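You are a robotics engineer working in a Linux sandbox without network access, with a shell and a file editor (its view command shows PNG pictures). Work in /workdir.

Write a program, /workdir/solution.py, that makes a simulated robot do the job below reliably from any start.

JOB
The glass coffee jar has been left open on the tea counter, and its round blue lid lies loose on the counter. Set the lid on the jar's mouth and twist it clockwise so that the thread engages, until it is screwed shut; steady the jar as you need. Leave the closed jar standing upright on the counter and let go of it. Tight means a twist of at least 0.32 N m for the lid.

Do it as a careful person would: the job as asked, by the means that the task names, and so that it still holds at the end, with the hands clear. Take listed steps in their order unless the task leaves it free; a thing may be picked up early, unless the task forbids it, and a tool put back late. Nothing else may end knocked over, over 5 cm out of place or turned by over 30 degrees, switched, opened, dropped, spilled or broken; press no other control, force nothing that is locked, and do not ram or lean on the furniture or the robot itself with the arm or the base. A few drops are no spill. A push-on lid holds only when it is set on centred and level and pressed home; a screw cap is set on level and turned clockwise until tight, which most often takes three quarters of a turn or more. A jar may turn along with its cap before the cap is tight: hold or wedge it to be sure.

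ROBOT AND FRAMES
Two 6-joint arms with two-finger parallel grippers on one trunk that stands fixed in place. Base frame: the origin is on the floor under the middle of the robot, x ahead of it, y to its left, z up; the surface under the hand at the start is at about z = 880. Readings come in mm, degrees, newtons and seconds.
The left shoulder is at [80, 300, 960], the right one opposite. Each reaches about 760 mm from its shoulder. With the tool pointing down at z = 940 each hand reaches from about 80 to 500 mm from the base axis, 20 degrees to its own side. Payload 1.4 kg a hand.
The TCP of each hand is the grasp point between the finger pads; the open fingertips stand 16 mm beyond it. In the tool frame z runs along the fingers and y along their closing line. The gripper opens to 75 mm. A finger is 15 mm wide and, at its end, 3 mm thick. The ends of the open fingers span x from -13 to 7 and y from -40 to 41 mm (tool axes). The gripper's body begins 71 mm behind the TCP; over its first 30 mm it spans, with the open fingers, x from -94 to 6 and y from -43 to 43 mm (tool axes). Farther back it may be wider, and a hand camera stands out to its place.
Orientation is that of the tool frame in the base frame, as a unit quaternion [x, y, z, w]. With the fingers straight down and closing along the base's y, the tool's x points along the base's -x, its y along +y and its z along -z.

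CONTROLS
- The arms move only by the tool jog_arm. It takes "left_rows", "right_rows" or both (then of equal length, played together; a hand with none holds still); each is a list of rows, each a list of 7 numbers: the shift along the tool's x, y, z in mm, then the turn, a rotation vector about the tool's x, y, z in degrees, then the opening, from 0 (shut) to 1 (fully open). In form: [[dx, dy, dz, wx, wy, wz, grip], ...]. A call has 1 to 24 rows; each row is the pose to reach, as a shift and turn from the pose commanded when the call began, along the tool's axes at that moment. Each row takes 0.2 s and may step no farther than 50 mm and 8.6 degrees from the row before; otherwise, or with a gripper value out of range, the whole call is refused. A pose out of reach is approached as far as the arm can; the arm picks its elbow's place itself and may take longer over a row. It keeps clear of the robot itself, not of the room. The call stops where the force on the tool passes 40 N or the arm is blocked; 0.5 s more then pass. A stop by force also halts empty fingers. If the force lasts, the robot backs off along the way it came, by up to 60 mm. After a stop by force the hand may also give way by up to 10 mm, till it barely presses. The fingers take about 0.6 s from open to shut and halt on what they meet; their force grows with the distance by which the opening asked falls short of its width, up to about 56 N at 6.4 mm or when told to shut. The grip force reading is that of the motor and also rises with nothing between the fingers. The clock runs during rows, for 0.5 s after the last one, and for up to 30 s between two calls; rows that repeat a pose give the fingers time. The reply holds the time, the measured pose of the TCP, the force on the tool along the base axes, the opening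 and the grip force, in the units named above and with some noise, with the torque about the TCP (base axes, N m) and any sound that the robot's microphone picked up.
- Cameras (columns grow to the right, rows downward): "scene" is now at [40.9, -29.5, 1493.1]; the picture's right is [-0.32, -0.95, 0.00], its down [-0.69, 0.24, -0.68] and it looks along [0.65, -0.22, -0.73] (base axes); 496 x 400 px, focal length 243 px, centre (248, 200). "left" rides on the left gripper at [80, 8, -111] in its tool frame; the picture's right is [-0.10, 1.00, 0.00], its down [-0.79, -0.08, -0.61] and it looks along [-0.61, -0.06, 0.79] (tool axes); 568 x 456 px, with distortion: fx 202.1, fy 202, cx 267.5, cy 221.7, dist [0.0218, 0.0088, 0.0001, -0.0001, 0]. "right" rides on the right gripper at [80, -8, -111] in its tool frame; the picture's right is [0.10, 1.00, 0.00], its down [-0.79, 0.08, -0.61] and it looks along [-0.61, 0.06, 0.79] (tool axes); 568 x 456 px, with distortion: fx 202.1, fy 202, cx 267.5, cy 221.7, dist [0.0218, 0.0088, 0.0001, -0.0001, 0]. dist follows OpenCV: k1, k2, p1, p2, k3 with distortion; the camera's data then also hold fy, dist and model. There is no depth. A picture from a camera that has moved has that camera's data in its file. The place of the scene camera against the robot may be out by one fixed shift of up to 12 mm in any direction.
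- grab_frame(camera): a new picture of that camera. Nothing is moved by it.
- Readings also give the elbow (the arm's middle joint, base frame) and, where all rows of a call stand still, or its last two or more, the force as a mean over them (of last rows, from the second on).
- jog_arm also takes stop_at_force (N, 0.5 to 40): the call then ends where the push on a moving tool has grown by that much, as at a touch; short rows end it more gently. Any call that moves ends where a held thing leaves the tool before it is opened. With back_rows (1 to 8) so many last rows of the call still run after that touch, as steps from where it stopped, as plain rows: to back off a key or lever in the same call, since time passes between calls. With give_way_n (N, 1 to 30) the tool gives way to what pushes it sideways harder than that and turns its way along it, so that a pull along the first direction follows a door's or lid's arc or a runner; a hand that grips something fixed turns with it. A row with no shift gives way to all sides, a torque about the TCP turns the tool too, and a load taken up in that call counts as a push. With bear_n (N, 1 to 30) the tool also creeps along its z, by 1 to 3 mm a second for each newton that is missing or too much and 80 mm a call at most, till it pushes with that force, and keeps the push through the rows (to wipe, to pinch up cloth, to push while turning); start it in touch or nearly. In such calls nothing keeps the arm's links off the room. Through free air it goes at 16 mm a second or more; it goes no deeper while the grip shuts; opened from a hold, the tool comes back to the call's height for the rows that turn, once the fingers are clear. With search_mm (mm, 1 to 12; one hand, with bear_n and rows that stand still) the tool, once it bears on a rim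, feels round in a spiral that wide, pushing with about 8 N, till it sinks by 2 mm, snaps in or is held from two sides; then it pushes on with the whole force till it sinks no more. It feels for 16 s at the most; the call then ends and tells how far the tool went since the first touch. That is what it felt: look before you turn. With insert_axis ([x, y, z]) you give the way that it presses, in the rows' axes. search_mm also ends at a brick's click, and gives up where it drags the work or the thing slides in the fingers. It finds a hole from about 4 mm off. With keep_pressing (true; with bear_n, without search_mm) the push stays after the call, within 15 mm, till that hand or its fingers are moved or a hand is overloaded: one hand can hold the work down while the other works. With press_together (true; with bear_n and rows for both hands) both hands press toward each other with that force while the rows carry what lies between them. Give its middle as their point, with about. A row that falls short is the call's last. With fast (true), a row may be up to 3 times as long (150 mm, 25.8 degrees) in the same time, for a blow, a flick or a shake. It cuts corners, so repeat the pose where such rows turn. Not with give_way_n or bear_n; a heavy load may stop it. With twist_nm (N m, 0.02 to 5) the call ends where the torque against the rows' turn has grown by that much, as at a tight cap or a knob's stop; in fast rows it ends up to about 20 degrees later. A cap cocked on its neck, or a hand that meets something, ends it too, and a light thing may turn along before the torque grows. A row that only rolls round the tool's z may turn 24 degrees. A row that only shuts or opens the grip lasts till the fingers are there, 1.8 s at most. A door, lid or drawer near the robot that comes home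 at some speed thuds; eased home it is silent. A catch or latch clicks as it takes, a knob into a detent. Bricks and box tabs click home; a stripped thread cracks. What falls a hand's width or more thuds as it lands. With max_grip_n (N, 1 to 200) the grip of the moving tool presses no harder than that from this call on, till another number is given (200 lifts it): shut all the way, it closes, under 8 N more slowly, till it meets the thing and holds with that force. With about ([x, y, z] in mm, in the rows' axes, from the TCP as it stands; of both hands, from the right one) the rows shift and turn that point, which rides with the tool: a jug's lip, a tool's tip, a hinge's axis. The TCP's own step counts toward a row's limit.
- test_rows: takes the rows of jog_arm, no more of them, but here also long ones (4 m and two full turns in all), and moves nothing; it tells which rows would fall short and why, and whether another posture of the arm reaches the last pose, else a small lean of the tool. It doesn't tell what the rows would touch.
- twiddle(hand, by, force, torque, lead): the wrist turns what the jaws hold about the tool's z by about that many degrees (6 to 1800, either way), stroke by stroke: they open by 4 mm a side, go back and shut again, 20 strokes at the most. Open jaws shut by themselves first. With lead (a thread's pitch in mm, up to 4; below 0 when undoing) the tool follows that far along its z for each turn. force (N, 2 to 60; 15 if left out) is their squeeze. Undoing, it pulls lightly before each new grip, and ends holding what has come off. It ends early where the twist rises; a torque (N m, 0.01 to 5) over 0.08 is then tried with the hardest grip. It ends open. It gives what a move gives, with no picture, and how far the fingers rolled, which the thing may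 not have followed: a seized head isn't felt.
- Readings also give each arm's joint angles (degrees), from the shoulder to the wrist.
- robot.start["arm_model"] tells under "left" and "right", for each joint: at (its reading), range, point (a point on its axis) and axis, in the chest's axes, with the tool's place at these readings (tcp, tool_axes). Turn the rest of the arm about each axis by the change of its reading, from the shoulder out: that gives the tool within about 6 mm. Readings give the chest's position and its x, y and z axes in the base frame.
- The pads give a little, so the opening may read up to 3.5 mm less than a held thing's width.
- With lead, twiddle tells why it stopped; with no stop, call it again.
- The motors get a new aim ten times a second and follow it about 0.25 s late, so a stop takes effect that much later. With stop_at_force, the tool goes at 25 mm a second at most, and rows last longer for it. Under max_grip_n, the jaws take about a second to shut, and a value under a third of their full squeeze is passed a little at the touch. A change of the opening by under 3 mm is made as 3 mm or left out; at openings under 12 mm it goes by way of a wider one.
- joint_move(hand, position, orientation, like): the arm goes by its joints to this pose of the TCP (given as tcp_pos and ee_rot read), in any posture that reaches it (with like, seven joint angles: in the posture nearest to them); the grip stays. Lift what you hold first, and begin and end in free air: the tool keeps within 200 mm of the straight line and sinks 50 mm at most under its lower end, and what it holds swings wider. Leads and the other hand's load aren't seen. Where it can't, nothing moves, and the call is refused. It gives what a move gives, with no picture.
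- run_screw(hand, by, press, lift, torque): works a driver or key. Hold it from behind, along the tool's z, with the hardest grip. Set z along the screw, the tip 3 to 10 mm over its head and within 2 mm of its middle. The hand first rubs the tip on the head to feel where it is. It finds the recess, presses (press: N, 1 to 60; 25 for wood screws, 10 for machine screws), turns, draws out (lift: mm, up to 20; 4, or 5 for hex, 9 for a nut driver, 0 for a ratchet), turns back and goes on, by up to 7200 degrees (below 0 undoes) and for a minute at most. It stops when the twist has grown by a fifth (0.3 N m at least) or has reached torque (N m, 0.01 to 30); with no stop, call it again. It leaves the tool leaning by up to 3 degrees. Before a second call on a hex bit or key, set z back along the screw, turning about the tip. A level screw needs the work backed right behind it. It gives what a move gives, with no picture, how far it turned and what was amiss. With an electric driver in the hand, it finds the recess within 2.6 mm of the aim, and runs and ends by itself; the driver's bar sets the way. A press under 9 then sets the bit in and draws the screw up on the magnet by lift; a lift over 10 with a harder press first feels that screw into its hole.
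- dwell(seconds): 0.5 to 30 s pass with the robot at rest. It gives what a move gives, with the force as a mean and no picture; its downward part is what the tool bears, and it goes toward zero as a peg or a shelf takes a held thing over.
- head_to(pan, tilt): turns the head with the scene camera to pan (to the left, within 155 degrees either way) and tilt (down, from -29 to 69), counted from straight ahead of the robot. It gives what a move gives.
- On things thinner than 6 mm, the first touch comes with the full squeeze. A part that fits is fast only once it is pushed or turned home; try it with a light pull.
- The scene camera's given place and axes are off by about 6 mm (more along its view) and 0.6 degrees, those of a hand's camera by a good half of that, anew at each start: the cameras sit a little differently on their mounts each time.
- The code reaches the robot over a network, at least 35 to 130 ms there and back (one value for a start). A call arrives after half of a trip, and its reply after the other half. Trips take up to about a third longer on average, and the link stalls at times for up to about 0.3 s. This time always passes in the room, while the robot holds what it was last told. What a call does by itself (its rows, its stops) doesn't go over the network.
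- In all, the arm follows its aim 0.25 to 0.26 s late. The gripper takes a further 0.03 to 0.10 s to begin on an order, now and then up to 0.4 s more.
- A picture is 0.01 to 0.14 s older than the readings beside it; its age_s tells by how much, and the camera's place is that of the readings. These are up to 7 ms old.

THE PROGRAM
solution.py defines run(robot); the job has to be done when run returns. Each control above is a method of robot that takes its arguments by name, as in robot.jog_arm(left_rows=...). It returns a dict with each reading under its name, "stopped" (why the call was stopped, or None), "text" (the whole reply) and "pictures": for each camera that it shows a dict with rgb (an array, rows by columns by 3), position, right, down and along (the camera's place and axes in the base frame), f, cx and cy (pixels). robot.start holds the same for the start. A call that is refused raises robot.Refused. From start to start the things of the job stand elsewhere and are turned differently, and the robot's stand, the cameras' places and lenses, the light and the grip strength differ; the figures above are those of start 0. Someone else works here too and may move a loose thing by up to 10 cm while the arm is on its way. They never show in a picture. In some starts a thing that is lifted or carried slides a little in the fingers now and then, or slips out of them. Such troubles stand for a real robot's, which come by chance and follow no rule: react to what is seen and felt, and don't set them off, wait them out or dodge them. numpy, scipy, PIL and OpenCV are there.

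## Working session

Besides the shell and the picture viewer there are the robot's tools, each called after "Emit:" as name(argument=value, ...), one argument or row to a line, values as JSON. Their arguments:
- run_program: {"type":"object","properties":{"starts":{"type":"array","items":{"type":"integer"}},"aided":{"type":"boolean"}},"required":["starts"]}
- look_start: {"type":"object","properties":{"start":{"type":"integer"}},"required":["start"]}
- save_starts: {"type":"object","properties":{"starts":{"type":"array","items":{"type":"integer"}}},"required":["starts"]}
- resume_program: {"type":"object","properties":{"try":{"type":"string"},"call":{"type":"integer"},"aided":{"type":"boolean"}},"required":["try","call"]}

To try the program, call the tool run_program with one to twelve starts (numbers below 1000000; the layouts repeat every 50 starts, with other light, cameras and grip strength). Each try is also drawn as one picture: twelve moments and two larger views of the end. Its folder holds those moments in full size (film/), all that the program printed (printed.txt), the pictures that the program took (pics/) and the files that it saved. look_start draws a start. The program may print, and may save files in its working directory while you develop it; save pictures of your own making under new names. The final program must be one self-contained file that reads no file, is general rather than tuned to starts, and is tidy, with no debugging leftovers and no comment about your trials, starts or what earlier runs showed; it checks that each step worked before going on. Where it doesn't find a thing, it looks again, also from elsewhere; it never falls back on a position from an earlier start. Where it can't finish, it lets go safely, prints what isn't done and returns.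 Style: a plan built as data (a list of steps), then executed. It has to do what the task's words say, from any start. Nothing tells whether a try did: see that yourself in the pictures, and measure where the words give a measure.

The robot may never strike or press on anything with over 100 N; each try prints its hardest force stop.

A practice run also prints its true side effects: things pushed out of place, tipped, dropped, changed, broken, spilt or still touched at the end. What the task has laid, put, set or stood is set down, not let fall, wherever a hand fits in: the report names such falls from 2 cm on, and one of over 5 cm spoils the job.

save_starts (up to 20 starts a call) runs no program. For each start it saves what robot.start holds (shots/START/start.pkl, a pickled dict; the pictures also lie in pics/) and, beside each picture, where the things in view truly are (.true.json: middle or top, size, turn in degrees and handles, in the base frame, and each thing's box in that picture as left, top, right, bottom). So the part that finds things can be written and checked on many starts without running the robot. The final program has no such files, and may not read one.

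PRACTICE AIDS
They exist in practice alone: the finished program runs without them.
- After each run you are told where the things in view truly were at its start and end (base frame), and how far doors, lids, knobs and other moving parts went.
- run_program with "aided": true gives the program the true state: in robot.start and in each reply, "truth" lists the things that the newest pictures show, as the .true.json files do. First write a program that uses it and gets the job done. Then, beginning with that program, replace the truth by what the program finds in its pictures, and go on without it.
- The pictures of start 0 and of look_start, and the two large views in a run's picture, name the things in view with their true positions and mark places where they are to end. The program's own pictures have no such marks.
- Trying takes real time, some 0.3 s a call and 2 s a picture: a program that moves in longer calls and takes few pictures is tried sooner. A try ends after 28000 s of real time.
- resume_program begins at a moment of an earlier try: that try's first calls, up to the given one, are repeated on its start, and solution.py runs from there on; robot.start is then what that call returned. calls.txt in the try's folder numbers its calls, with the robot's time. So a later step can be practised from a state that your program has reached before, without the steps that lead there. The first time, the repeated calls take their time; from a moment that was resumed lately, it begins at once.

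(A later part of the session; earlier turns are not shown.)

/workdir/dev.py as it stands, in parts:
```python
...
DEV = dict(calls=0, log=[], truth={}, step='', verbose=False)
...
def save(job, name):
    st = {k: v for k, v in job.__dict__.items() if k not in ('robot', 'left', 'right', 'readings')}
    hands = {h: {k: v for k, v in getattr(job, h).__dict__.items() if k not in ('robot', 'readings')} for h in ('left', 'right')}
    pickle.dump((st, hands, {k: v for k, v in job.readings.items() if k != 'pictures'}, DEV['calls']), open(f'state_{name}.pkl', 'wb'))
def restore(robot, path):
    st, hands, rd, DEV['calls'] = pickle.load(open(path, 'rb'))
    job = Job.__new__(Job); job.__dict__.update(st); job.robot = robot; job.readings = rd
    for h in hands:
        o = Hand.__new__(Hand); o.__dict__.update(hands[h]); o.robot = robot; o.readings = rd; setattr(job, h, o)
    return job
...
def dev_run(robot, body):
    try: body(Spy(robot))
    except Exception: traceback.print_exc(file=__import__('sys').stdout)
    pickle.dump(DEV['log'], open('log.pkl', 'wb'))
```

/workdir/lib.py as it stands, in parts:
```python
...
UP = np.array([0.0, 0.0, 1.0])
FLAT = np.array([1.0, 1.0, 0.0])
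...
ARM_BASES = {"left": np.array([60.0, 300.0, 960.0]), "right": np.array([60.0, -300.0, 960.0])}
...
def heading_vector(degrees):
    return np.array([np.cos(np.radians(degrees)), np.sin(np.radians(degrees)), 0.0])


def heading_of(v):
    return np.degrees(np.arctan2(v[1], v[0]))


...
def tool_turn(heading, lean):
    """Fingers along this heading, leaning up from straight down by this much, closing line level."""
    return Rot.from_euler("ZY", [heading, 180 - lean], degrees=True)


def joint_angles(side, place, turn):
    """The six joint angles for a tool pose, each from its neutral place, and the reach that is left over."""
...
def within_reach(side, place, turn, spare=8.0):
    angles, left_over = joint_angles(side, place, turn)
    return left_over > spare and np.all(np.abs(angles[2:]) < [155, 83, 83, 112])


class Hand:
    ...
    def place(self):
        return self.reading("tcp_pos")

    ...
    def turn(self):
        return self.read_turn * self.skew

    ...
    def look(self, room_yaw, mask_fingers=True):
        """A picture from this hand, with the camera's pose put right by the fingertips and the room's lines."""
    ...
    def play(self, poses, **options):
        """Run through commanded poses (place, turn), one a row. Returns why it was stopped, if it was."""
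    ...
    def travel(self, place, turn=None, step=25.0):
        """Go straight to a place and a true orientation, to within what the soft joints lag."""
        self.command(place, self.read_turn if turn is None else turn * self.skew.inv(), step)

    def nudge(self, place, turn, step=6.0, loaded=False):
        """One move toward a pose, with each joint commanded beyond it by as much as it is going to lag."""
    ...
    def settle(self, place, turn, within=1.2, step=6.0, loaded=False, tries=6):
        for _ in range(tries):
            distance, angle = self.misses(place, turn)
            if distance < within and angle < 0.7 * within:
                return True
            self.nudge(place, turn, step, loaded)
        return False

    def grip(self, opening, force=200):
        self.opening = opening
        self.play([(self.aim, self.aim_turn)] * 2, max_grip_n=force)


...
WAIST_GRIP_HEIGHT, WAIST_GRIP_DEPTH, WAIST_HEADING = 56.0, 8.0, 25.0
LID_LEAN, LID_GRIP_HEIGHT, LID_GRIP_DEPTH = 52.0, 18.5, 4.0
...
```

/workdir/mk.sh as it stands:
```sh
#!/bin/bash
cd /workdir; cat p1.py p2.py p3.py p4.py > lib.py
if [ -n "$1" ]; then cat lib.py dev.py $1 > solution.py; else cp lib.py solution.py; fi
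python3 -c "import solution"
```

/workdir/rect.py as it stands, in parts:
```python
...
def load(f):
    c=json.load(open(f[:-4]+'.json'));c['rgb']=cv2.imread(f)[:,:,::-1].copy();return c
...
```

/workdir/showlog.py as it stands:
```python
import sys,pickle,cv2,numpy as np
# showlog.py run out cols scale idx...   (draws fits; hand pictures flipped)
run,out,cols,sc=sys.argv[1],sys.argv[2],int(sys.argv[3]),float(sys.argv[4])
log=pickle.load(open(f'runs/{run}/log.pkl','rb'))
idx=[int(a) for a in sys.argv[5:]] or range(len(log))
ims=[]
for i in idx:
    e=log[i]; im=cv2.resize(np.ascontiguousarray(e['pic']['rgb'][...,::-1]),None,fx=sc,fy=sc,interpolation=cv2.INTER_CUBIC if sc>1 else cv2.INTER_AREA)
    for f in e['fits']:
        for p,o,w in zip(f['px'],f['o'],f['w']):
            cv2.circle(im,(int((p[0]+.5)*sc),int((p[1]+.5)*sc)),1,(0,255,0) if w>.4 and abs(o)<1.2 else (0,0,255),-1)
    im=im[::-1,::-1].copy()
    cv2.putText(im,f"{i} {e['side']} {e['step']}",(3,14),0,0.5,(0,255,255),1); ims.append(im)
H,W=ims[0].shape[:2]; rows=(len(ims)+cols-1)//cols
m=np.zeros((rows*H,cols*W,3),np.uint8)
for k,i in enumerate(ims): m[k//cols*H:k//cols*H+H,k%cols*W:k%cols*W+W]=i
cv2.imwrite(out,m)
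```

View /workdir/my/a3.png

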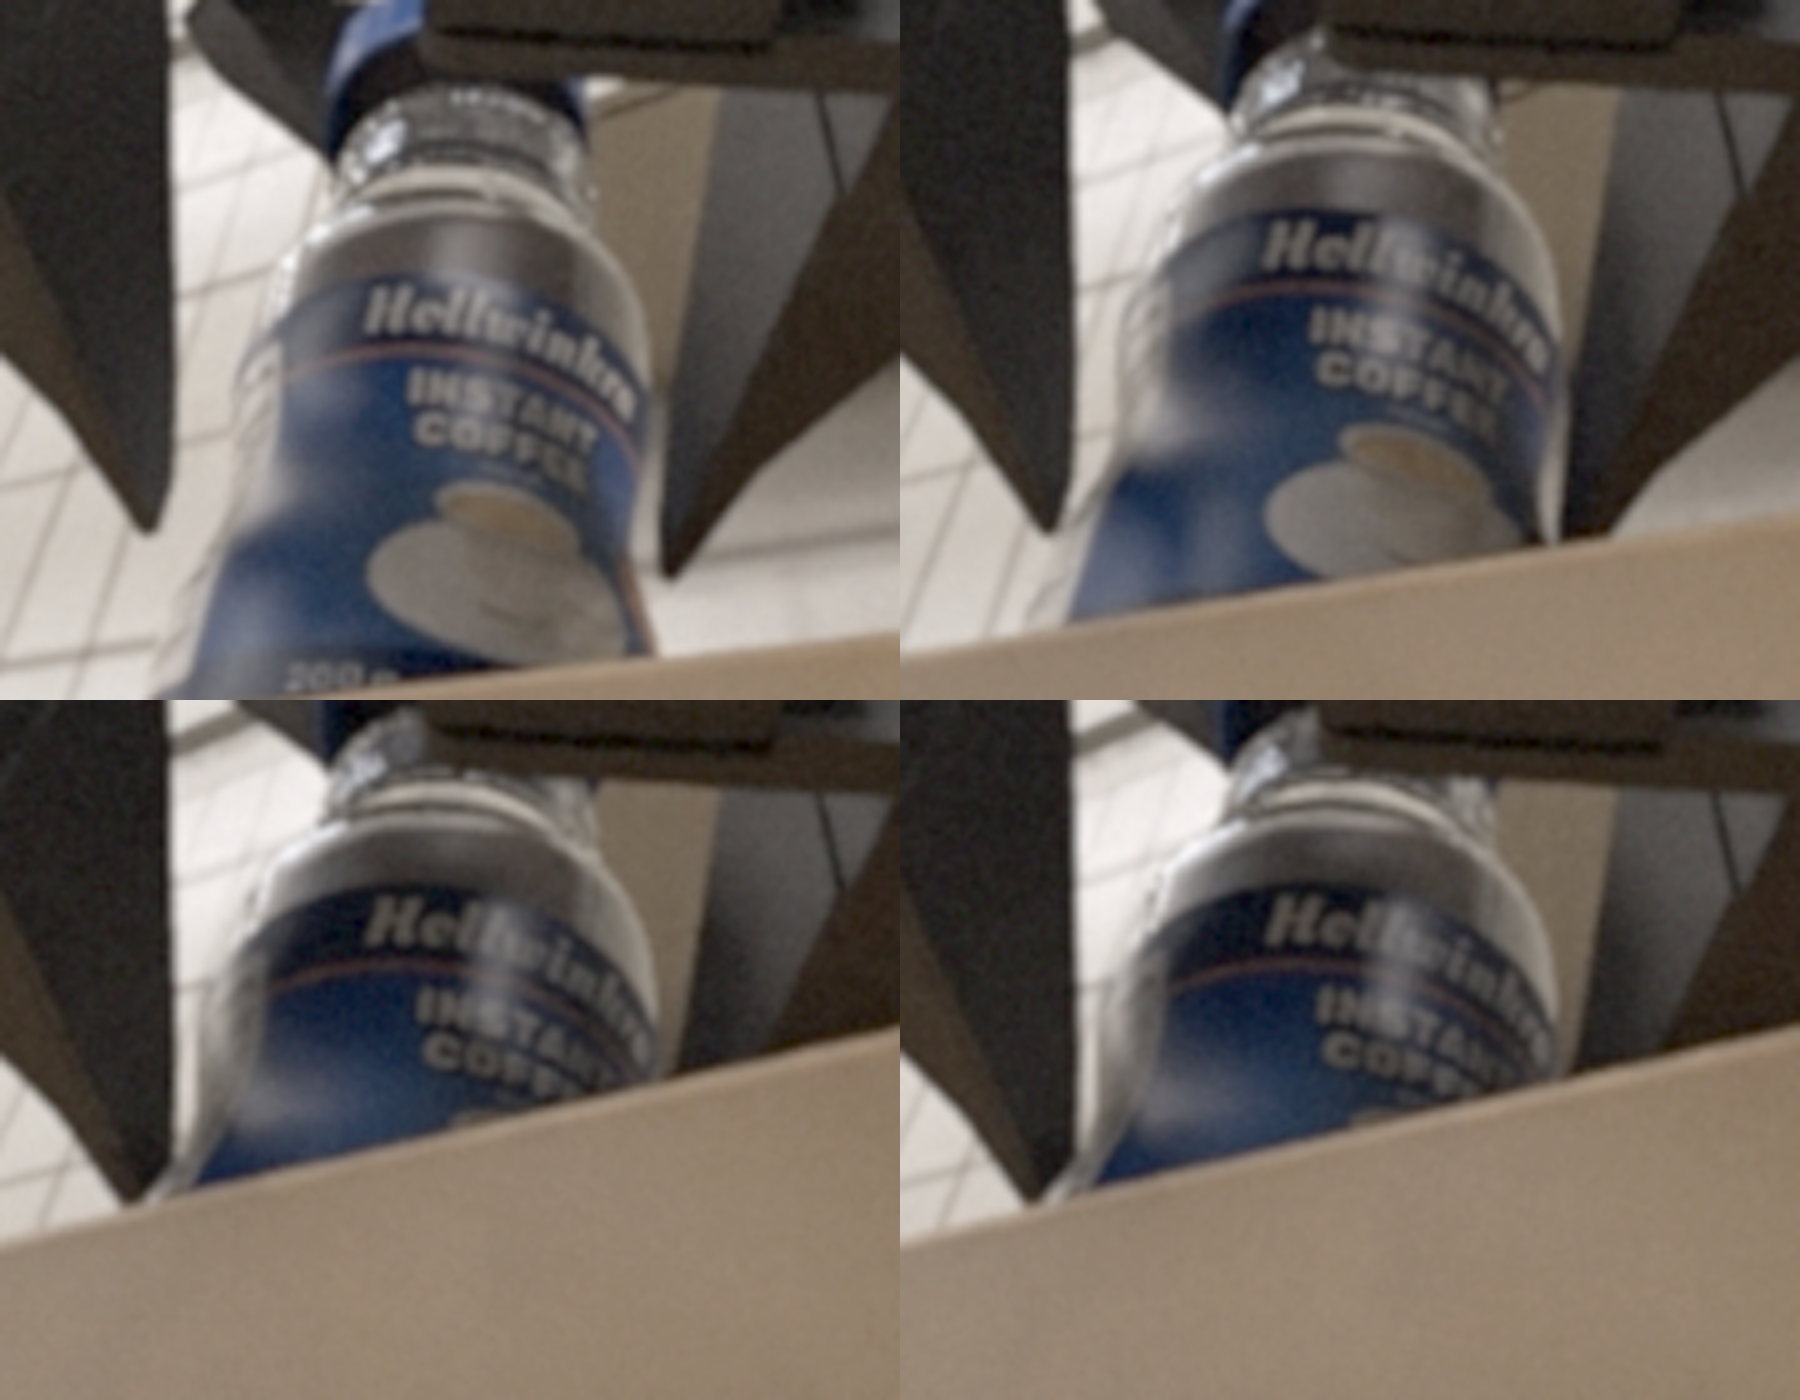

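```bash
cd /workdir && cat > x5.py <<'EOF'
def T(n): return np.array(DEV['truth'][n]['centre'])
def body(robot):
    job=restore(robot,'/workdir/runs/007_start0/state_face_waist.pkl')
    r,l=job.right,job.left
    h=job.room_yaw+WAIST_HEADING; turn=tool_turn(h,90); a=heading_vector(h); s=heading_vector(h+90)
    r.grip(0.0)
    off=np.array([-3,0,0.])
    for ht in (22,45,55,62,70,80,100,150):
        j=T('coffee jar'); j[2]=885; j0=j.copy(); j=j+off
        r.settle(j-70*a+ht*UP,turn)
        v=r.look(job.room_yaw)
        n=0
        for back in np.arange(62,30,-2.):
            r.nudge(j-back*a+ht*UP,turn)
            d=T('coffee jar')-r.place
            m=np.linalg.norm((T('coffee jar')-j0)[:2])
            print('h',ht,'z %.1f'%r.place[2],'moved %.1f'%m,'ahead %.1f side %.1f'%(d@a,d@s),DEV['truth']['coffee jar']['tilt'])
            if m>1.1: n+=1
            if n>=3: break
        r.look(job.room_yaw)
        r.travel(j-75*a+ht*UP,turn)
def run(robot): dev_run(robot,body)
EOF
./mk.sh x5.py
```

```text
(no output)
```

Emit:
resume_program(
  try="007_start0",
  call=78,
  aided=true,
)

```text
start 0: the program ran to its end; ended at 198 s after 114 calls; force stops 0; side effects: coffee jar/cap is still touched; picture: runs/009_start0/film.png
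truly, at the start (base frame, mm): coffee jar middle [550.0, -88.0, 961.0], turned -63.0 degrees; lid middle [590.0, 23.0, 893.0], turned -7.0 degrees; tea counter drawer 1 middle [664.0, -167.0, 710.0], slid to 0.0 (shut 0.0, open 391.0); microwave door middle [371.0, -700.0, 1021.0], turned to 0.0 degrees (shut 0.0, open 100.0); kettle switch middle [780.0, 486.0, 918.0], turned to 0.0 degrees (shut 0.0, open 14.0); mug middle [849.0, -250.0, 927.0], turned -42.0 degrees
truly, at the end (base frame, mm): coffee jar middle [597.0, 33.0, 961.0], turned -57.0 degrees; lid middle [561.0, 200.0, 936.0], turned 10.0 degrees; mug middle [866.0, -111.0, 927.0], turned -10.0 degrees; kettle switch middle [780.0, 486.0, 918.0], turned to 0.0 degrees (shut 0.0, open 14.0); mug middle [883.0, 28.0, 927.0], turned -94.0 degrees; tea counter drawer 1 middle [664.0, -167.0, 710.0], slid to 0.0 (shut 0.0, open 391.0); mug middle [849.0, -250.0, 927.0], turned -42.0 degrees; kettle middle [879.0, 498.0, 994.0], turned -97.0 degrees
truly, parts that move: tea counter drawer 1 slides from 0 (shut) to 391 (open) mm: 0 at the start, 0 to 0 on the way, 0 at the end; microwave door turns from 0 (shut) to 100 (open) degrees: 0 at the start, 0 to 0 on the way, 0 at the end; kettle switch turns from 0 (shut) to 14 (open) degrees: 0 at the start, 0 to 0 on the way, 0 at the end; tea counter drawer 2 slides from 0 (shut) to 391 (open) mm: -0 at the start, -0 to -0 on the way, -0 at the end
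moved 7.6 ahead 59.0 side 0.0 0
h 55 z 941.3 moved 0.0 ahead 65.3 side -0.7 0
h 55 z 939.5 moved 0.0 ahead 62.9 side -1.5 0
h 55 z 938.4 moved 0.0 ahead 60.7 side -1.4 0
h 55 z 941.2 moved 0.0 ahead 58.4 side -1.8 0
h 55 z 939.8 moved 0.0 ahead 57.6 side -1.2 0
h 55 z 940.8 moved 2.2 ahead 57.7 side -1.5 0
h 55 z 940.8 moved 4.5 ahead 57.3 side -0.8 0
h 55 z 940.3 moved 7.3 ahead 57.8 side -1.2 0
h 62 z 949.3 moved 0.0 ahead 64.7 side -1.2 0
h 62 z 944.5 moved 0.0 ahead 63.1 side -1.4 0
h 62 z 945.8 moved 0.0 ahead 61.2 side -0.6 0
h 62 z 948.9 moved 0.0 ahead 58.8 side -1.4 0
h 62 z 947.5 moved 0.0 ahead 56.4 side -0.6 0
h 62 z 947.6 moved 1.4 ahead 56.5 side -1.7 0
h 62 z 947.4 moved 2.2 ahead 56.1 side -0.6 0
h 62 z 948.0 moved 5.8 ahead 55.9 side -0.1 0
h 70 z 957.3 moved 0.0 ahead 65.2 side -1.0 0
h 70 z 955.1 moved 0.0 ahead 62.4 side -1.1 0
h 70 z 955.0 moved 0.0 ahead 60.6 side -1.4 0
h 70 z 956.6 moved 0.0 ahead 59.1 side -0.4 0
h 70 z 955.1 moved 0.0 ahead 56.7 side -0.8 0
h 70 z 954.1 moved 0.0 ahead 55.2 side -1.4 0
h 70 z 954.4 moved 2.2 ahead 55.9 side -1.0 0
h 70 z 954.5 moved 3.2 ahead 54.7 side -1.9 0
h 70 z 954.3 moved 6.3 ahead 55.2 side -1.2 0
h 80 z 966.7 moved 0.0 ahead 65.0 side -1.0 0
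h 80 z 963.0 moved 0.0 ahead 63.3 side -1.3 0
h 80 z 965.6 moved 0.0 ahead 60.5 side 0.1 0
h 80 z 966.2 moved 0.0 ahead 58.5 side -1.1 0
h 80 z 963.9 moved 0.0 ahead 57.2 side -1.6 0
h 80 z 964.0 moved 1.0 ahead 56.4 side -2.1 0
h 80 z 964.7 moved 4.1 ahead 56.9 side -1.1 0
h 80 z 964.7 moved 6.3 ahead 56.6 side -1.5 0
h 80 z 964.6 moved 7.3 ahead 56.4 side -1.9 0
h 100 z 987.0 moved 0.0 ahead 65.1 side -0.8 0
h 100 z 985.0 moved 0.0 ahead 62.9 side -1.1 0
h 100 z 985.1 moved 0.0 ahead 60.7 side -1.0 0
h 100 z 986.0 moved 0.0 ahead 58.4 side -0.8 0
h 100 z 986.0 moved 2.2 ahead 58.9 side -0.5 0
h 100 z 985.6 moved 3.2 ahead 58.4 side -0.9 0
h 100 z 985.5 moved 5.4 ahead 58.2 side -0.7 0
h 150 z 1035.1 moved 0.0 ahead 65.4 side -0.5 0
h 150 z 1035.1 moved 0.0 ahead 63.3 side -1.3 0
h 150 z 1035.2 moved 0.0 ahead 60.7 side -1.6 0
h 150 z 1037.0 moved 0.0 ahead 58.2 side -1.1 0
h 150 z 1034.6 moved 0.0 ahead 57.4 side -0.8 0
h 150 z 1036.6 moved 0.0 ahead 54.9 side -0.5 0
h 150 z 1031.2 moved 0.0 ahead 53.4 side -2.5 0
h 150 z 1035.9 moved 0.0 ahead 50.9 side -1.3 0
h 150 z 1033.6 moved 0.0 ahead 49.9 side -0.3 0
h 150 z 1035.6 moved 2.2 ahead 48.3 side -1.1 0
h 150 z 1035.9 moved 4.1 ahead 48.8 side -2.1 0
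h 150 z 1035.8 moved 4.1 ahead 47.8 side -1.5 0
```

```bash
cd /workdir && cat runs/009_start0/printed.txt | cut -c1-200 | grep -v "moved 0.0"
```

```text
h 22 z 906.4 moved 1.4 ahead 58.8 side -1.4 0
h 22 z 906.5 moved 3.6 ahead 58.3 side 0.1 0
h 22 z 906.7 moved 5.4 ahead 58.7 side -1.0 0
h 45 z 930.1 moved 1.0 ahead 59.0 side 0.0 0
h 45 z 929.8 moved 1.4 ahead 58.3 side -0.2 0
h 45 z 930.2 moved 3.6 ahead 59.0 side 0.0 0
h 45 z 929.8 moved 7.6 ahead 59.0 side 0.0 0
h 55 z 940.8 moved 2.2 ahead 57.7 side -1.5 0
h 55 z 940.8 moved 4.5 ahead 57.3 side -0.8 0
h 55 z 940.3 moved 7.3 ahead 57.8 side -1.2 0
h 62 z 947.6 moved 1.4 ahead 56.5 side -1.7 0
h 62 z 947.4 moved 2.2 ahead 56.1 side -0.6 0
h 62 z 948.0 moved 5.8 ahead 55.9 side -0.1 0
h 70 z 954.4 moved 2.2 ahead 55.9 side -1.0 0
h 70 z 954.5 moved 3.2 ahead 54.7 side -1.9 0
h 70 z 954.3 moved 6.3 ahead 55.2 side -1.2 0
h 80 z 964.0 moved 1.0 ahead 56.4 side -2.1 0
h 80 z 964.7 moved 4.1 ahead 56.9 side -1.1 0
h 80 z 964.7 moved 6.3 ahead 56.6 side -1.5 0
h 80 z 964.6 moved 7.3 ahead 56.4 side -1.9 0
h 100 z 986.0 moved 2.2 ahead 58.9 side -0.5 0
h 100 z 985.6 moved 3.2 ahead 58.4 side -0.9 0
h 100 z 985.5 moved 5.4 ahead 58.2 side -0.7 0
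h 150 z 1035.6 moved 2.2 ahead 48.3 side -1.1 0
h 150 z 1035.9 moved 4.1 ahead 48.8 side -2.1 0
h 150 z 1035.8 moved 4.1 ahead 47.8 side -1.5 0
```

```bash
cd /workdir
cat > x6.py <<'EOF'
def T(n): return np.array(DEV['truth'][n]['centre'])
def body(robot):
    job=restore(robot,'/workdir/runs/008_start0/state_aligned.pkl')
    DEV['verbose']=True
    r,l=job.right,job.left
    h=job.lid_heading; turn=tool_turn(h,LID_LEAN); print('heading',h)
    p=l.place
    for k in range(1,5):
        l.nudge(p-4*k*UP,turn,step=3.0,loaded=k>1)
    c=l.place+LID_GRIP_DEPTH*heading_vector(h)
    a0,t0=l.aim,l.aim_turn
    for k in range(1,9):
        poses=[]
        for d in (5*k-2.5,5*k):
            R=Rot.from_euler('z',-d,degrees=True); poses.append((c+R.apply(a0-c),R*t0))
        l.play(poses)
        print('      ',job.readings['right_finger_gap'],job.readings['right_moment'],heading_of(l.turn.apply(UP)))
    l.look(job.room_yaw)
    save(job,'tw'); print('tw',DEV['calls'])
def run(robot): dev_run(robot,body)
EOF
./mk.sh x6.py
```

```text
(no output)
```

Emit:
resume_program(
  try="008_start0",
  call=117,
  aided=true,
)

```text
start 0: the program ran to its end; ended at 147 s after 13 calls; force stops 0; side effects: coffee jar is still touched; coffee jar/cap is still touched; picture: runs/010_start0/film.png
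truly, at the start (base frame, mm): coffee jar middle [550.0, -88.0, 961.0], turned -63.0 degrees; lid middle [590.0, 23.0, 893.0], turned -7.0 degrees; tea counter drawer 1 middle [664.0, -167.0, 710.0], slid to 0.0 (shut 0.0, open 391.0); microwave door middle [371.0, -700.0, 1021.0], turned to 0.0 degrees (shut 0.0, open 100.0); kettle switch middle [780.0, 486.0, 918.0], turned to 0.0 degrees (shut 0.0, open 14.0); mug middle [849.0, -250.0, 927.0], turned -42.0 degrees
truly, at the end (base frame, mm): coffee jar middle [561.0, 24.0, 962.0], turned -45.0 degrees; lid middle [564.0, 39.0, 1060.0], turned -47.0 degrees; tea counter drawer 1 middle [664.0, -167.0, 710.0], slid to 0.0 (shut 0.0, open 391.0); mug middle [866.0, -111.0, 927.0], turned -10.0 degrees; mug middle [883.0, 28.0, 927.0], turned -94.0 degrees; mug middle [849.0, -250.0, 927.0], turned -42.0 degrees
truly, parts that move: tea counter drawer 1 slides from 0 (shut) to 391 (open) mm: 0 at the start, 0 to 0 on the way, 0 at the end; microwave door turns from 0 (shut) to 100 (open) degrees: 0 at the start, 0 to 0 on the way, 0 at the end; kettle switch turns from 0 (shut) to 14 (open) degrees: 0 at the start, 0 to 0 on the way, 0 at the end
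heading -29.980629650092787
   jog 118 left 2 [554.5, 20.8, 1083.3] F [7.8, -3.5, 4.7] M [0.01, 0.05, -0.02] 64.0 jar [561, 24, 961] y-45 t0 lid [561, 24, 1064] y-9 t0
   jog 119 left 2 [555.3, 21.7, 1081.4] F [2.6, -3.1, 2.5] M [0.05, 0.09, 0.02] 64.0 jar [561, 24, 961] y-45 t0 lid [561, 24, 1063] y-9 t0
   jog 120 left 2 [555.7, 21.9, 1075.5] F [4.8, -3.7, 3.6] M [0.09, 0.06, 0.02] 64.0 jar [561, 24, 962] y-45 t0 lid [561, 23, 1056] y-9 t0
   jog 121 left 1 [555.5, 21.6, 1075.5] F [5.5, -2.8, 5.1] M [0.06, 0.13, 0.03] 64.0 jar [561, 24, 962] y-45 t0 lid [561, 23, 1056] y-9 t1
   jog 122 left 2 [554.0, 21.2, 1075.4] F [1.6, -0.9, -0.7] M [0.02, 0.02, 0.05] 64.0 jar [561, 24, 961] y-45 t0 lid [560, 23, 1057] y-14 t1
       73.9 [-0.15, 0.07, -0.06] -34.59893187407566
   jog 123 left 2 [553.6, 22.6, 1078.8] F [-8.0, 2.8, -4.3] M [-0.08, -0.01, 0.05] 64.0 jar [561, 24, 961] y-45 t0 lid [559, 23, 1061] y-19 t2
       73.9 [-0.03, -0.09, 0.0] -39.83676419898127
   jog 124 left 2 [554.6, 21.6, 1079.5] F [-7.1, 2.6, -4.1] M [-0.07, -0.06, 0.05] 64.0 jar [561, 24, 961] y-45 t0 lid [560, 22, 1061] y-24 t2
       73.9 [0.03, -0.08, -0.04] -44.63312158054617
   jog 125 left 2 [555.3, 22.1, 1079.8] F [6.3, -3.9, 4.1] M [0.08, 0.12, 0.1] 64.0 jar [561, 24, 961] y-45 t0 lid [561, 22, 1062] y-29 t2
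       73.9 [0.05, -0.08, -0.01] -49.829006042348915
   jog 126 left 2 [555.6, 23.0, 1078.9] F [-11.8, 3.7, -6.0] M [0.01, -0.06, 0.03] 64.0 jar [561, 24, 961] y-45 t0 lid [561, 22, 1062] y-34 t2
       73.9 [-0.17, -0.04, -0.07] -54.66905003446883
   jog 127 left 2 [556.2, 22.1, 1080.2] F [6.9, -2.3, 3.7] M [0.03, 0.06, 0.06] 64.0 jar [561, 24, 961] y-45 t0 lid [561, 21, 1062] y-39 t2
       73.9 [-0.01, -0.08, -0.08] -59.50383275965204
   jog 128 left 2 [555.8, 22.5, 1079.6] F [-12.5, 3.9, -6.6] M [-0.01, -0.04, 0.09] 64.0 jar [561, 24, 961] y-45 t0 lid [560, 24, 1062] y-44 t3
       73.9 [-0.1, 0.03, -0.04] -64.39390734624294
   jog 129 left 2 [558.2, 23.3, 1080.1] F [-1.1, -1.1, 0.1] M [0.0, -0.05, 0.07] 64.0 jar [561, 24, 962] y-45 t0 lid [564, 39, 1060] y-47 t3
       73.9 [-0.05, -0.14, -0.03] -68.85806717719393
tw 130
```

```bash
cd /workdir && python3 showlog.py 010_start0 my/a1.png 1 2 0; python3 - <<'EOF'
import pickle,numpy as np
e=pickle.load(open('/workdir/runs/010_start0/log.pkl','rb'))[0]
print(e['tcp'],e['truth'])
EOF
```

```text
[ 558.03588459   23.17542388 1080.24495182] {'coffee jar': {'name': 'coffee jar', 'centre': [561.0, 24.0, 962.0], 'size': [80.0, 80.0, 163.0], 'yaw': -45.0, 'tilt': 0, 'foot_top_z': [880.0, 1043.0]}, 'lid': {'name': 'lid', 'centre': [564.0, 39.0, 1060.0], 'size': [66.0, 65.0, 26.0], 'yaw': -47.0, 'tilt': 3, 'foot_top_z': [1045.0, 1075.0]}}
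```

View /workdir/my/a1.png

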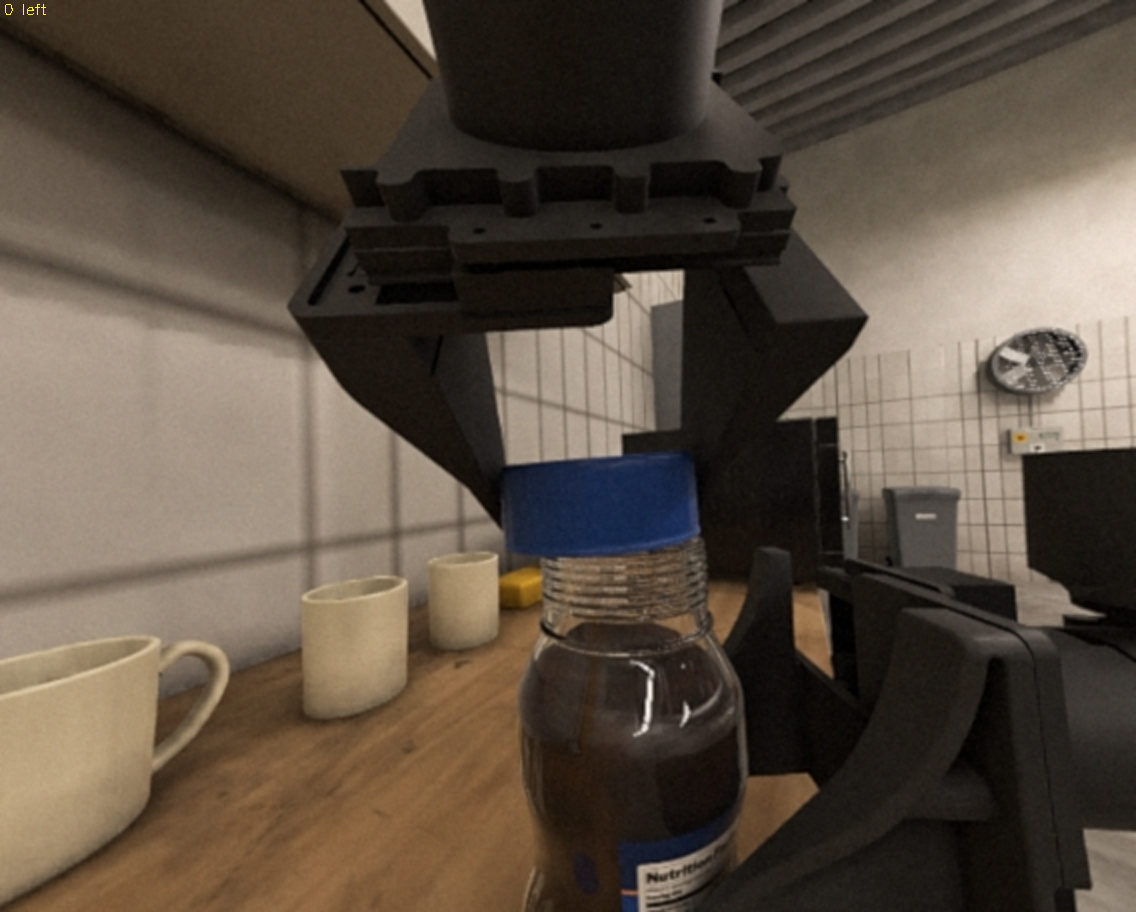

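```bash
cd /workdir && cat > x7.py <<'EOF'
def T(n): return np.array(DEV['truth'][n]['centre'])
def body(robot):
    job=restore(robot,'/workdir/runs/008_start0/state_aligned.pkl')
    r,l=job.right,job.left
    h0=job.lid_heading
    c=l.place+LID_GRIP_DEPTH*heading_vector(h0)+25*UP
    def rep(tag):
        hh=heading_of(l.turn.apply(UP))
        o=T('lid')-(l.place+4*heading_vector(hh)-19*UP)
        t=DEV['truth']['lid']
        print(tag,'h %.1f'%hh,'off',o,'dyaw %.1f'%(t['yaw']-hh),'tilt',t['tilt'],'tcp',l.place,'J',np.array(job.readings['left_joint angles']))
    def go(h,p,step=6.):
        l.travel(p-4*heading_vector(h),tool_turn(h,LID_LEAN),step=step)
    l.travel(l.place+25*UP); rep('up')
    base=l.skew
    for h in list(range(-35,-86,-5))+list(range(-80,1,10))+[-40,-80,-40,0,-30]:
        go(h,c); rep('tw')
    for y in (10,20,30,20,10,0,-10,-20,-10,0,60,0,-40,0):
        go(-30,c+[0,y,0],step=20.); rep('y%d'%y)
def run(robot): dev_run(robot,body)
EOF
./mk.sh x7.py
```

```text
(no output)
```

Emit:
resume_program(
  try="008_start0",
  call=117,
  aided=true,
)

```text
start 0: the program ran to its end; ended at 190 s after 40 calls; force stops 0; side effects: coffee jar is still touched; coffee jar/cap is still touched; picture: runs/011_start0/film.png
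truly, at the start (base frame, mm): coffee jar middle [550.0, -88.0, 961.0], turned -63.0 degrees; lid middle [590.0, 23.0, 893.0], turned -7.0 degrees; tea counter drawer 1 middle [664.0, -167.0, 710.0], slid to 0.0 (shut 0.0, open 391.0); microwave door middle [371.0, -700.0, 1021.0], turned to 0.0 degrees (shut 0.0, open 100.0); kettle switch middle [780.0, 486.0, 918.0], turned to 0.0 degrees (shut 0.0, open 14.0); mug middle [849.0, -250.0, 927.0], turned -42.0 degrees
truly, at the end (base frame, mm): coffee jar middle [561.0, 24.0, 961.0], turned -44.0 degrees; lid middle [550.0, 26.0, 1079.0], turned 2.0 degrees; tea counter drawer 1 middle [664.0, -167.0, 710.0], slid to 0.0 (shut 0.0, open 391.0); mug middle [866.0, -111.0, 927.0], turned -10.0 degrees; mug middle [883.0, 28.0, 927.0], turned -94.0 degrees; mug middle [849.0, -250.0, 927.0], turned -42.0 degrees
truly, parts that move: tea counter drawer 1 slides from 0 (shut) to 391 (open) mm: 0 at the start, 0 to 0 on the way, 0 at the end; microwave door turns from 0 (shut) to 100 (open) degrees: 0 at the start, 0 to 0 on the way, 0 at the end; kettle switch turns from 0 (shut) to 14 (open) degrees: 0 at the start, 0 to 0 on the way, 0 at the end
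8  35.8   0.   42.1  50.9 117.9  24.4]
tw h 8.3 off [ 1.7 19.3 -0.2] dyaw 22.7 tilt 3 tcp [ 543.3   21.1 1109.2] J [ 38.2  47.5   0.   19.6  66.6 126.7  34.1]
tw h 9.5 off [ 1.  19.  -1.2] dyaw 22.5 tilt 3 tcp [ 543.1   23.3 1107.2] J [ 38.2  48.7   0.   17.4  68.4 127.4  34.9]
tw h -29.7 off [1.5 3.  0.6] dyaw 20.7 tilt 0 tcp [ 545.    24.  1096.4] J [29.  28.2  0.  58.  38.4 88.7  2.9]
tw h -65.7 off [ 4.6 19.7 -1.5] dyaw 21.7 tilt 3 tcp [ 545.8   27.9 1107.5] J [ 20.6  47.1   0.   21.   65.3  53.  -27.2]
tw h -26.7 off [ 2.7  5.9 -0.6] dyaw 20.7 tilt 0 tcp [ 545.7   26.9 1095.6] J [29.4 27.8  0.  58.8 38.  91.6  4.4]
tw h 9.6 off [ 1.6 18.8 -1.5] dyaw 22.4 tilt 3 tcp [ 542.5   21.5 1108.5] J [ 38.5  47.6   0.   19.6  67.  127.9  35.1]
tw h -18.8 off [1.5 2.8 0. ] dyaw 20.8 tilt 1 tcp [ 543.7   23.5 1096. ] J [ 32.   28.5   0.   57.4  39.2 100.2  10.6]
y10 h -18.7 off [1.4 3.5 0. ] dyaw 20.7 tilt 1 tcp [ 541.8   32.8 1096. ] J [31.  26.4  0.  60.7 37.8 99.5 10.1]
y20 h -18.7 off [0.9 3.2 0.1] dyaw 20.7 tilt 1 tcp [ 540.3   43.1 1095.9] J [30.  24.6  0.  63.3 37.  98.6  9.5]
y30 h -18.9 off [1.3 3.2 0.7] dyaw 20.9 tilt 1 tcp [ 537.9   52.1 1096.3] J [29.1 22.9  0.  65.7 36.2 97.8  9. ]
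y20 h -18.9 off [2.4 5.2 1.6] dyaw 20.9 tilt 2 tcp [ 538.8   49.1 1104.4] J [29.4 23.   0.  64.5 36.2 98.2  9.1]
y10 h -19.1 off [3.3 5.7 1.7] dyaw 21.1 tilt 2 tcp [ 540.9   37.6 1105.3] J [30.5 24.8  0.  61.8 36.9 98.8  9.4]
y0 h -19.2 off [2.9 5.1 0.7] dyaw 21.2 tilt 2 tcp [ 543.3   27.2 1106.3] J [31.6 26.9  0.  58.5 38.  99.7  9.9]
y-10 h -19.2 off [3.3 5.8 0.8] dyaw 21.2 tilt 2 tcp [ 544.9   18.5 1106.2] J [ 32.4  28.7   0.   55.8  39.1 100.4  10.4]
y-20 h -19.3 off [3.5 5.6 0.2] dyaw 21.3 tilt 2 tcp [ 546.7    7.7 1106.8] J [ 33.4  31.2   0.   51.9  40.6 101.2  11. ]
y-10 h -18.9 off [ 1.9  3.2 -0.1] dyaw 20.9 tilt 1 tcp [ 545.3   12.1 1093.1] J [ 33.   30.8   0.   54.5  40.2 100.9  10.9]
y0 h -18.8 off [ 1.7  2.6 -0.6] dyaw 20.8 tilt 1 tcp [ 543.5   23.7 1097.6] J [ 32.   28.4   0.   57.5  39.2 100.2  10.6]
y60 h -18.9 off [1.  2.4 1.3] dyaw 20.9 tilt 1 tcp [ 532.2   81.9 1096.7] J [25.8 18.   0.  72.5 34.1 95.1  7.1]
y0 h -19.3 off [3.1 5.  0.2] dyaw 21.3 tilt 2 tcp [ 543.1   27.3 1105.8] J [31.6 26.8  0.  59.  37.8 99.7  9.9]
y-40 h -19.3 off [3.2 6.  0. ] dyaw 21.3 tilt 2 tcp [ 552.   -11.7 1108. ] J [ 35.   36.5   0.   43.   44.1 102.6  11.9]
y0 h -18.8 off [ 1.8  3.2 -0.4] dyaw 20.8 tilt 1 tcp [ 544.4   24.1 1098.4] J [ 31.9  28.5   0.   57.1  39.3 100.2  10.6]
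```

```bash
cd /workdir && cat runs/011_start0/printed.txt | cut -c1-200 | head -24
```

```text
up h -29.9 off [ 3.2  4.8 -0.4] dyaw 20.9 tilt 1 tcp [ 554.3   21.2 1116.4] J [28.8 32.2  0.  47.7 43.6 88.3  2.1]
tw h -34.9 off [ 1.5  2.8 -0.3] dyaw 20.9 tilt 1 tcp [ 553.2   20.5 1118.3] J [27.7 33.   0.  45.8 45.1 83.4 -1. ]
tw h -40.0 off [2.1 3.2 1. ] dyaw 21.0 tilt 1 tcp [ 553.8   21.4 1117. ] J [26.3 33.9  0.  44.4 46.1 78.  -4.7]
tw h -44.9 off [2.5 3.  0.7] dyaw 20.9 tilt 1 tcp [ 553.7   21.8 1117.3] J [25.1 36.   0.  40.5 49.1 73.1 -8.4]
tw h -49.6 off [2.9 5.2 0.9] dyaw 20.6 tilt 2 tcp [ 553.5   20.8 1117.1] J [ 24.2  38.1   0.   36.8  51.5  68.3 -12.1]
tw h -54.9 off [ 3.9 17.1 -1.8] dyaw 21.9 tilt 2 tcp [ 554.8   22.2 1116.8] J [ 22.8  43.9   0.   25.6  59.   63.1 -16.4]
tw h -57.0 off [ 1.7 16.6 -2.9] dyaw 22.0 tilt 2 tcp [ 555.1   24.8 1116.9] J [ 22.1  48.5   0.   16.4  64.5  61.1 -18.3]
tw h -58.8 off [ 1.6 15.6 -3. ] dyaw 21.8 tilt 2 tcp [ 553.3   22.8 1116. ] J [ 22.1  48.9   0.   16.   65.   59.6 -19.9]
tw h -60.5 off [-0.8 11.3 -2.8] dyaw 21.5 tilt 3 tcp [ 551.8   25.2 1114.8] J [ 21.6  49.1   0.   15.7  65.9  57.9 -21.5]
tw h -61.8 off [ 1.5 15.4 -3. ] dyaw 21.8 tilt 2 tcp [ 550.6   25.1 1113. ] J [ 21.4  49.1   0.   16.1  66.2  56.7 -23.3]
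tw h -64.1 off [ 3.1 20.  -1.8] dyaw 23.1 tilt 3 tcp [ 549.2   24.6 1101.8] J [ 21.2  48.7   0.   19.1  65.6  55.2 -24.6]
tw h -64.8 off [ 3.8 20.5 -2.1] dyaw 22.8 tilt 3 tcp [ 548.5   25.1 1102.1] J [ 21.   48.7   0.   19.1  65.8  54.4 -25.5]
tw h -61.0 off [ 4.7 10.5 -0.4] dyaw 22.0 tilt 3 tcp [ 549.4   26.  1097.4] J [ 21.5  41.1   0.   34.7  56.   57.8 -21.4]
tw h -50.5 off [3.7 5.6 0.3] dyaw 21.5 tilt 2 tcp [ 549.8   27.5 1097.7] J [ 23.5  34.3   0.   47.1  46.6  67.4 -13. ]
tw h -40.6 off [ 3.8  5.4 -0.6] dyaw 20.6 tilt 1 tcp [ 549.2   27.2 1098.6] J [25.8 30.7  0.  53.4 41.6 77.1 -5.5]
tw h -30.5 off [ 3.   5.8 -0.3] dyaw 20.5 tilt 0 tcp [ 548.6   26.2 1098.3] J [28.4 29.3  0.  55.8 39.7 87.6  1.7]
tw h -20.0 off [ 2.6  5.8 -0.3] dyaw 20.0 tilt 1 tcp [ 546.6   25.6 1100.3] J [31.2 29.   0.  55.9 40.  98.5  8.8]
tw h -10.6 off [2.5 5.3 1.1] dyaw 20.6 tilt 2 tcp [ 545.6   25.4 1108.9] J [ 33.7  30.6   0.   51.6  43.2 108.5  16.7]
tw h -0.8 off [2.7 6.2 1.8] dyaw 20.8 tilt 3 tcp [ 546.3   24.9 1109.2] J [ 35.8  35.8   0.   42.1  50.9 117.9  24.4]
tw h 8.3 off [ 1.7 19.3 -0.2] dyaw 22.7 tilt 3 tcp [ 543.3   21.1 1109.2] J [ 38.2  47.5   0.   19.6  66.6 126.7  34.1]
tw h 9.5 off [ 1.  19.  -1.2] dyaw 22.5 tilt 3 tcp [ 543.1   23.3 1107.2] J [ 38.2  48.7   0.   17.4  68.4 127.4  34.9]
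tw h -29.7 off [1.5 3.  0.6] dyaw 20.7 tilt 0 tcp [ 545.    24.  1096.4] J [29.  28.2  0.  58.  38.4 88.7  2.9]
tw h -65.7 off [ 4.6 19.7 -1.5] dyaw 21.7 tilt 3 tcp [ 545.8   27.9 1107.5] J [ 20.6  47.1   0.   21.   65.3  53.  -27.2]
tw h -26.7 off [ 2.7  5.9 -0.6] dyaw 20.7 tilt 0 tcp [ 545.7   26.9 1095.6] J [29.4 27.8  0.  58.8 38.  91.6  4.4]
```

```bash
cd /workdir && cat > x8.py <<'EOF'
def T(n): return np.array(DEV['truth'][n]['centre'])
def body(robot):
    job=restore(robot,'/workdir/runs/008_start0/state_aligned.pkl')
    r,l=job.right,job.left
    def rep(tag):
        hh=heading_of(l.turn.apply(UP))
        o=T('lid')-(l.place+4*heading_vector(hh)-19*UP)
        t=DEV['truth']['lid']
        print(tag,'h %.1f'%hh,'off',o,'dyaw %.1f'%(t['yaw']-hh),'t',t['tilt'],'tcp',l.place,'J',np.array(job.readings['left_joint angles']),'spare %.0f'%joint_angles('left',l.place,l.read_turn)[1],'F',job.readings['left_force'],'C',job.readings['chest position'],job.readings['chest axes'][0],job.readings['right_tcp_pos'])
    l.travel(l.place+25*UP); rep('up')
    l.travel(l.place+[-40,150,0],tool_turn(-10,52))
    for z in (1090,960):
        rs=[d for d in range(480,700,6) if within_reach('left',ARM_BASES['left']*FLAT+d*heading_vector(-10)+z*UP,tool_turn(-10,52)*l.skew.inv(),3)]
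        for d in [480,520,560]+rs[-12:]+rs[-14::2][::-1]:
            l.travel(ARM_BASES['left']*FLAT+d*heading_vector(-10)+z*UP,tool_turn(-10,52),step=12.); rep('r%d'%d)
def run(robot): dev_run(robot,body)
EOF
./mk.sh x8.py
```

```text
(no output)
```

Emit:
resume_program(
  try="008_start0",
  call=117,
  aided=true,
)

```text
start 0: the program ran to its end; ended at 181 s after 46 calls; force stops 0; side effects: coffee jar is still touched; coffee jar/cap is still touched; picture: runs/012_start0/film.png
truly, at the start (base frame, mm): coffee jar middle [550.0, -88.0, 961.0], turned -63.0 degrees; lid middle [590.0, 23.0, 893.0], turned -7.0 degrees; tea counter drawer 1 middle [664.0, -167.0, 710.0], slid to 0.0 (shut 0.0, open 391.0); microwave door middle [371.0, -700.0, 1021.0], turned to 0.0 degrees (shut 0.0, open 100.0); kettle switch middle [780.0, 486.0, 918.0], turned to 0.0 degrees (shut 0.0, open 14.0); mug middle [849.0, -250.0, 927.0], turned -42.0 degrees
truly, at the end (base frame, mm): coffee jar middle [561.0, 24.0, 961.0], turned -44.0 degrees; lid middle [650.0, 202.0, 932.0], turned 11.0 degrees; mug middle [883.0, 28.0, 927.0], turned -94.0 degrees; kettle switch middle [780.0, 486.0, 918.0], turned to 0.0 degrees (shut 0.0, open 14.0); tea counter drawer 1 middle [664.0, -167.0, 710.0], slid to 0.0 (shut 0.0, open 391.0); mug middle [866.0, -111.0, 927.0], turned -10.0 degrees; kettle middle [879.0, 498.0, 994.0], turned -97.0 degrees; mug middle [849.0, -250.0, 927.0], turned -42.0 degrees; kettle base middle [883.0, 529.0, 891.0], turned -97.0 degrees; kettle lid middle [883.0, 526.0, 1095.0], turned to -0.0 degrees (shut 0.0, open 82.0)
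truly, parts that move: tea counter drawer 1 slides from 0 (shut) to 391 (open) mm: 0 at the start, 0 to 0 on the way, 0 at the end; microwave door turns from 0 (shut) to 100 (open) degrees: 0 at the start, 0 to 0 on the way, 0 at the end; kettle switch turns from 0 (shut) to 14 (open) degrees: 0 at the start, 0 to 0 on the way, 0 at the end; kettle lid turns from 0 (shut) to 82 (open) degrees: -0 at the start, -0 to -0 on the way, -0 at the end
.3] J [ 9.4 47.1  0.  58.  18.3 88.9  3. ] spare 38 F [-9.4, 1.7, -3.0] C [-0.0, 0.0, 960.1] [1.0, 0.0, 0.0] [538.5, 18.0, 945.8]
r648 h -10.0 off [0.7 3.8 1.8] dyaw 21.0 t 1 tcp [698.4 188.9 965.2] J [ 9.4 49.1  0.  54.4 20.  88.9  3. ] spare 32 F [-12.6, 2.3, -2.8] C [-0.0, 0.0, 960.1] [1.0, 0.0, 0.0] [538.5, 18.0, 945.8]
r654 h -10.0 off [-0.4  4.5  1.3] dyaw 21.0 t 1 tcp [704.5 188.2 964.7] J [ 9.4 51.1  0.  50.8 21.4 88.9  3. ] spare 26 F [-10.5, 2.1, -1.9] C [-0.0, 0.0, 960.1] [1.0, 0.0, 0.0] [538.5, 18.0, 945.8]
r660 h -10.1 off [-1.1  5.4  0.5] dyaw 21.1 t 1 tcp [710.2 186.3 965.5] J [ 9.5 53.4  0.  46.5 23.5 88.9  3. ] spare 21 F [-11.3, 2.0, -2.6] C [-0.0, 0.0, 960.1] [1.0, 0.0, 0.0] [538.5, 18.0, 945.8]
r666 h -10.1 off [-2.3  8.7 -1. ] dyaw 21.1 t 1 tcp [716.4 182.  966. ] J [ 9.7 56.4  0.  40.8 26.2 89.   3. ] spare 14 F [-11.0, 1.6, -2.1] C [-0.0, 0.0, 960.1] [1.0, 0.0, 0.0] [538.5, 18.0, 945.9]
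r672 h -10.6 off [-3.1 14.4 -1.9] dyaw 21.6 t 1 tcp [721.2 177.3 965.9] J [10.1 59.3  0.  35.4 28.8 89.   3. ] spare 9 F [-11.8, 1.3, -2.2] C [-0.0, 0.0, 960.1] [1.0, 0.0, 0.0] [538.5, 18.0, 945.9]
r666 h -10.1 off [-3.7  9.3 -3. ] dyaw 22.1 t 1 tcp [715.8 184.4 945. ] J [ 9.5 58.5  0.  40.1 27.1 88.9  3. ] spare 13 F [15.4, -2.1, 1.7] C [-0.0, 0.0, 960.1] [1.0, 0.0, 0.0] [538.5, 18.0, 945.8]
r654 h -9.9 off [-1.1  4.4 -0.7] dyaw 21.9 t 1 tcp [706.2 190.3 950.7] J [ 9.1 53.3  0.  49.  22.8 88.9  3. ] spare 24 F [15.9, -2.4, 1.3] C [-0.0, 0.0, 960.1] [1.0, 0.0, 0.0] [538.5, 18.1, 945.8]
r642 h -9.9 off [-0.1  4.3 -0.2] dyaw 20.9 t 1 tcp [693.2 191.4 949.2] J [ 9.2 49.1  0.  56.7 19.4 88.9  3. ] spare 36 F [14.6, -2.3, 1.4] C [-0.0, 0.0, 960.1] [1.0, 0.0, 0.0] [538.4, 18.1, 945.8]
r630 h -9.9 off [-0.6  4.8  0.5] dyaw 20.9 t 1 tcp [681.7 192.9 949.5] J [ 9.3 45.6  0.  62.8 16.9 88.9  3. ] spare 47 F [10.7, -1.2, 1.1] C [-0.0, 0.0, 960.1] [1.0, 0.0, 0.0] [538.5, 18.0, 945.9]
r618 h -9.9 off [-0.5  4.4  0.2] dyaw 20.9 t 1 tcp [669.6 194.3 949.8] J [ 9.3 42.2  0.  68.6 14.5 88.9  3. ] spare 58 F [10.5, -1.7, 1.7] C [-0.0, 0.0, 960.1] [1.0, 0.0, 0.0] [538.5, 18.0, 945.9]
r606 h -9.9 off [-0.4  4.5 -0.1] dyaw 20.9 t 1 tcp [658.5 196.2 951.1] J [ 9.3 39.3  0.  73.3 12.6 88.9  3. ] spare 68 F [12.3, -1.2, 0.8] C [-0.0, 0.0, 960.1] [1.0, 0.0, 0.0] [538.4, 18.1, 945.9]
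r594 h -9.9 off [-0.5  4.6  0.7] dyaw 20.9 t 1 tcp [646.6 198.1 950.3] J [ 9.3 36.4  0.  78.2 10.6 88.9  3. ] spare 79 F [7.7, 0.0, -0.2] C [-0.0, 0.0, 960.1] [1.0, 0.0, 0.0] [538.5, 18.0, 945.9]
```

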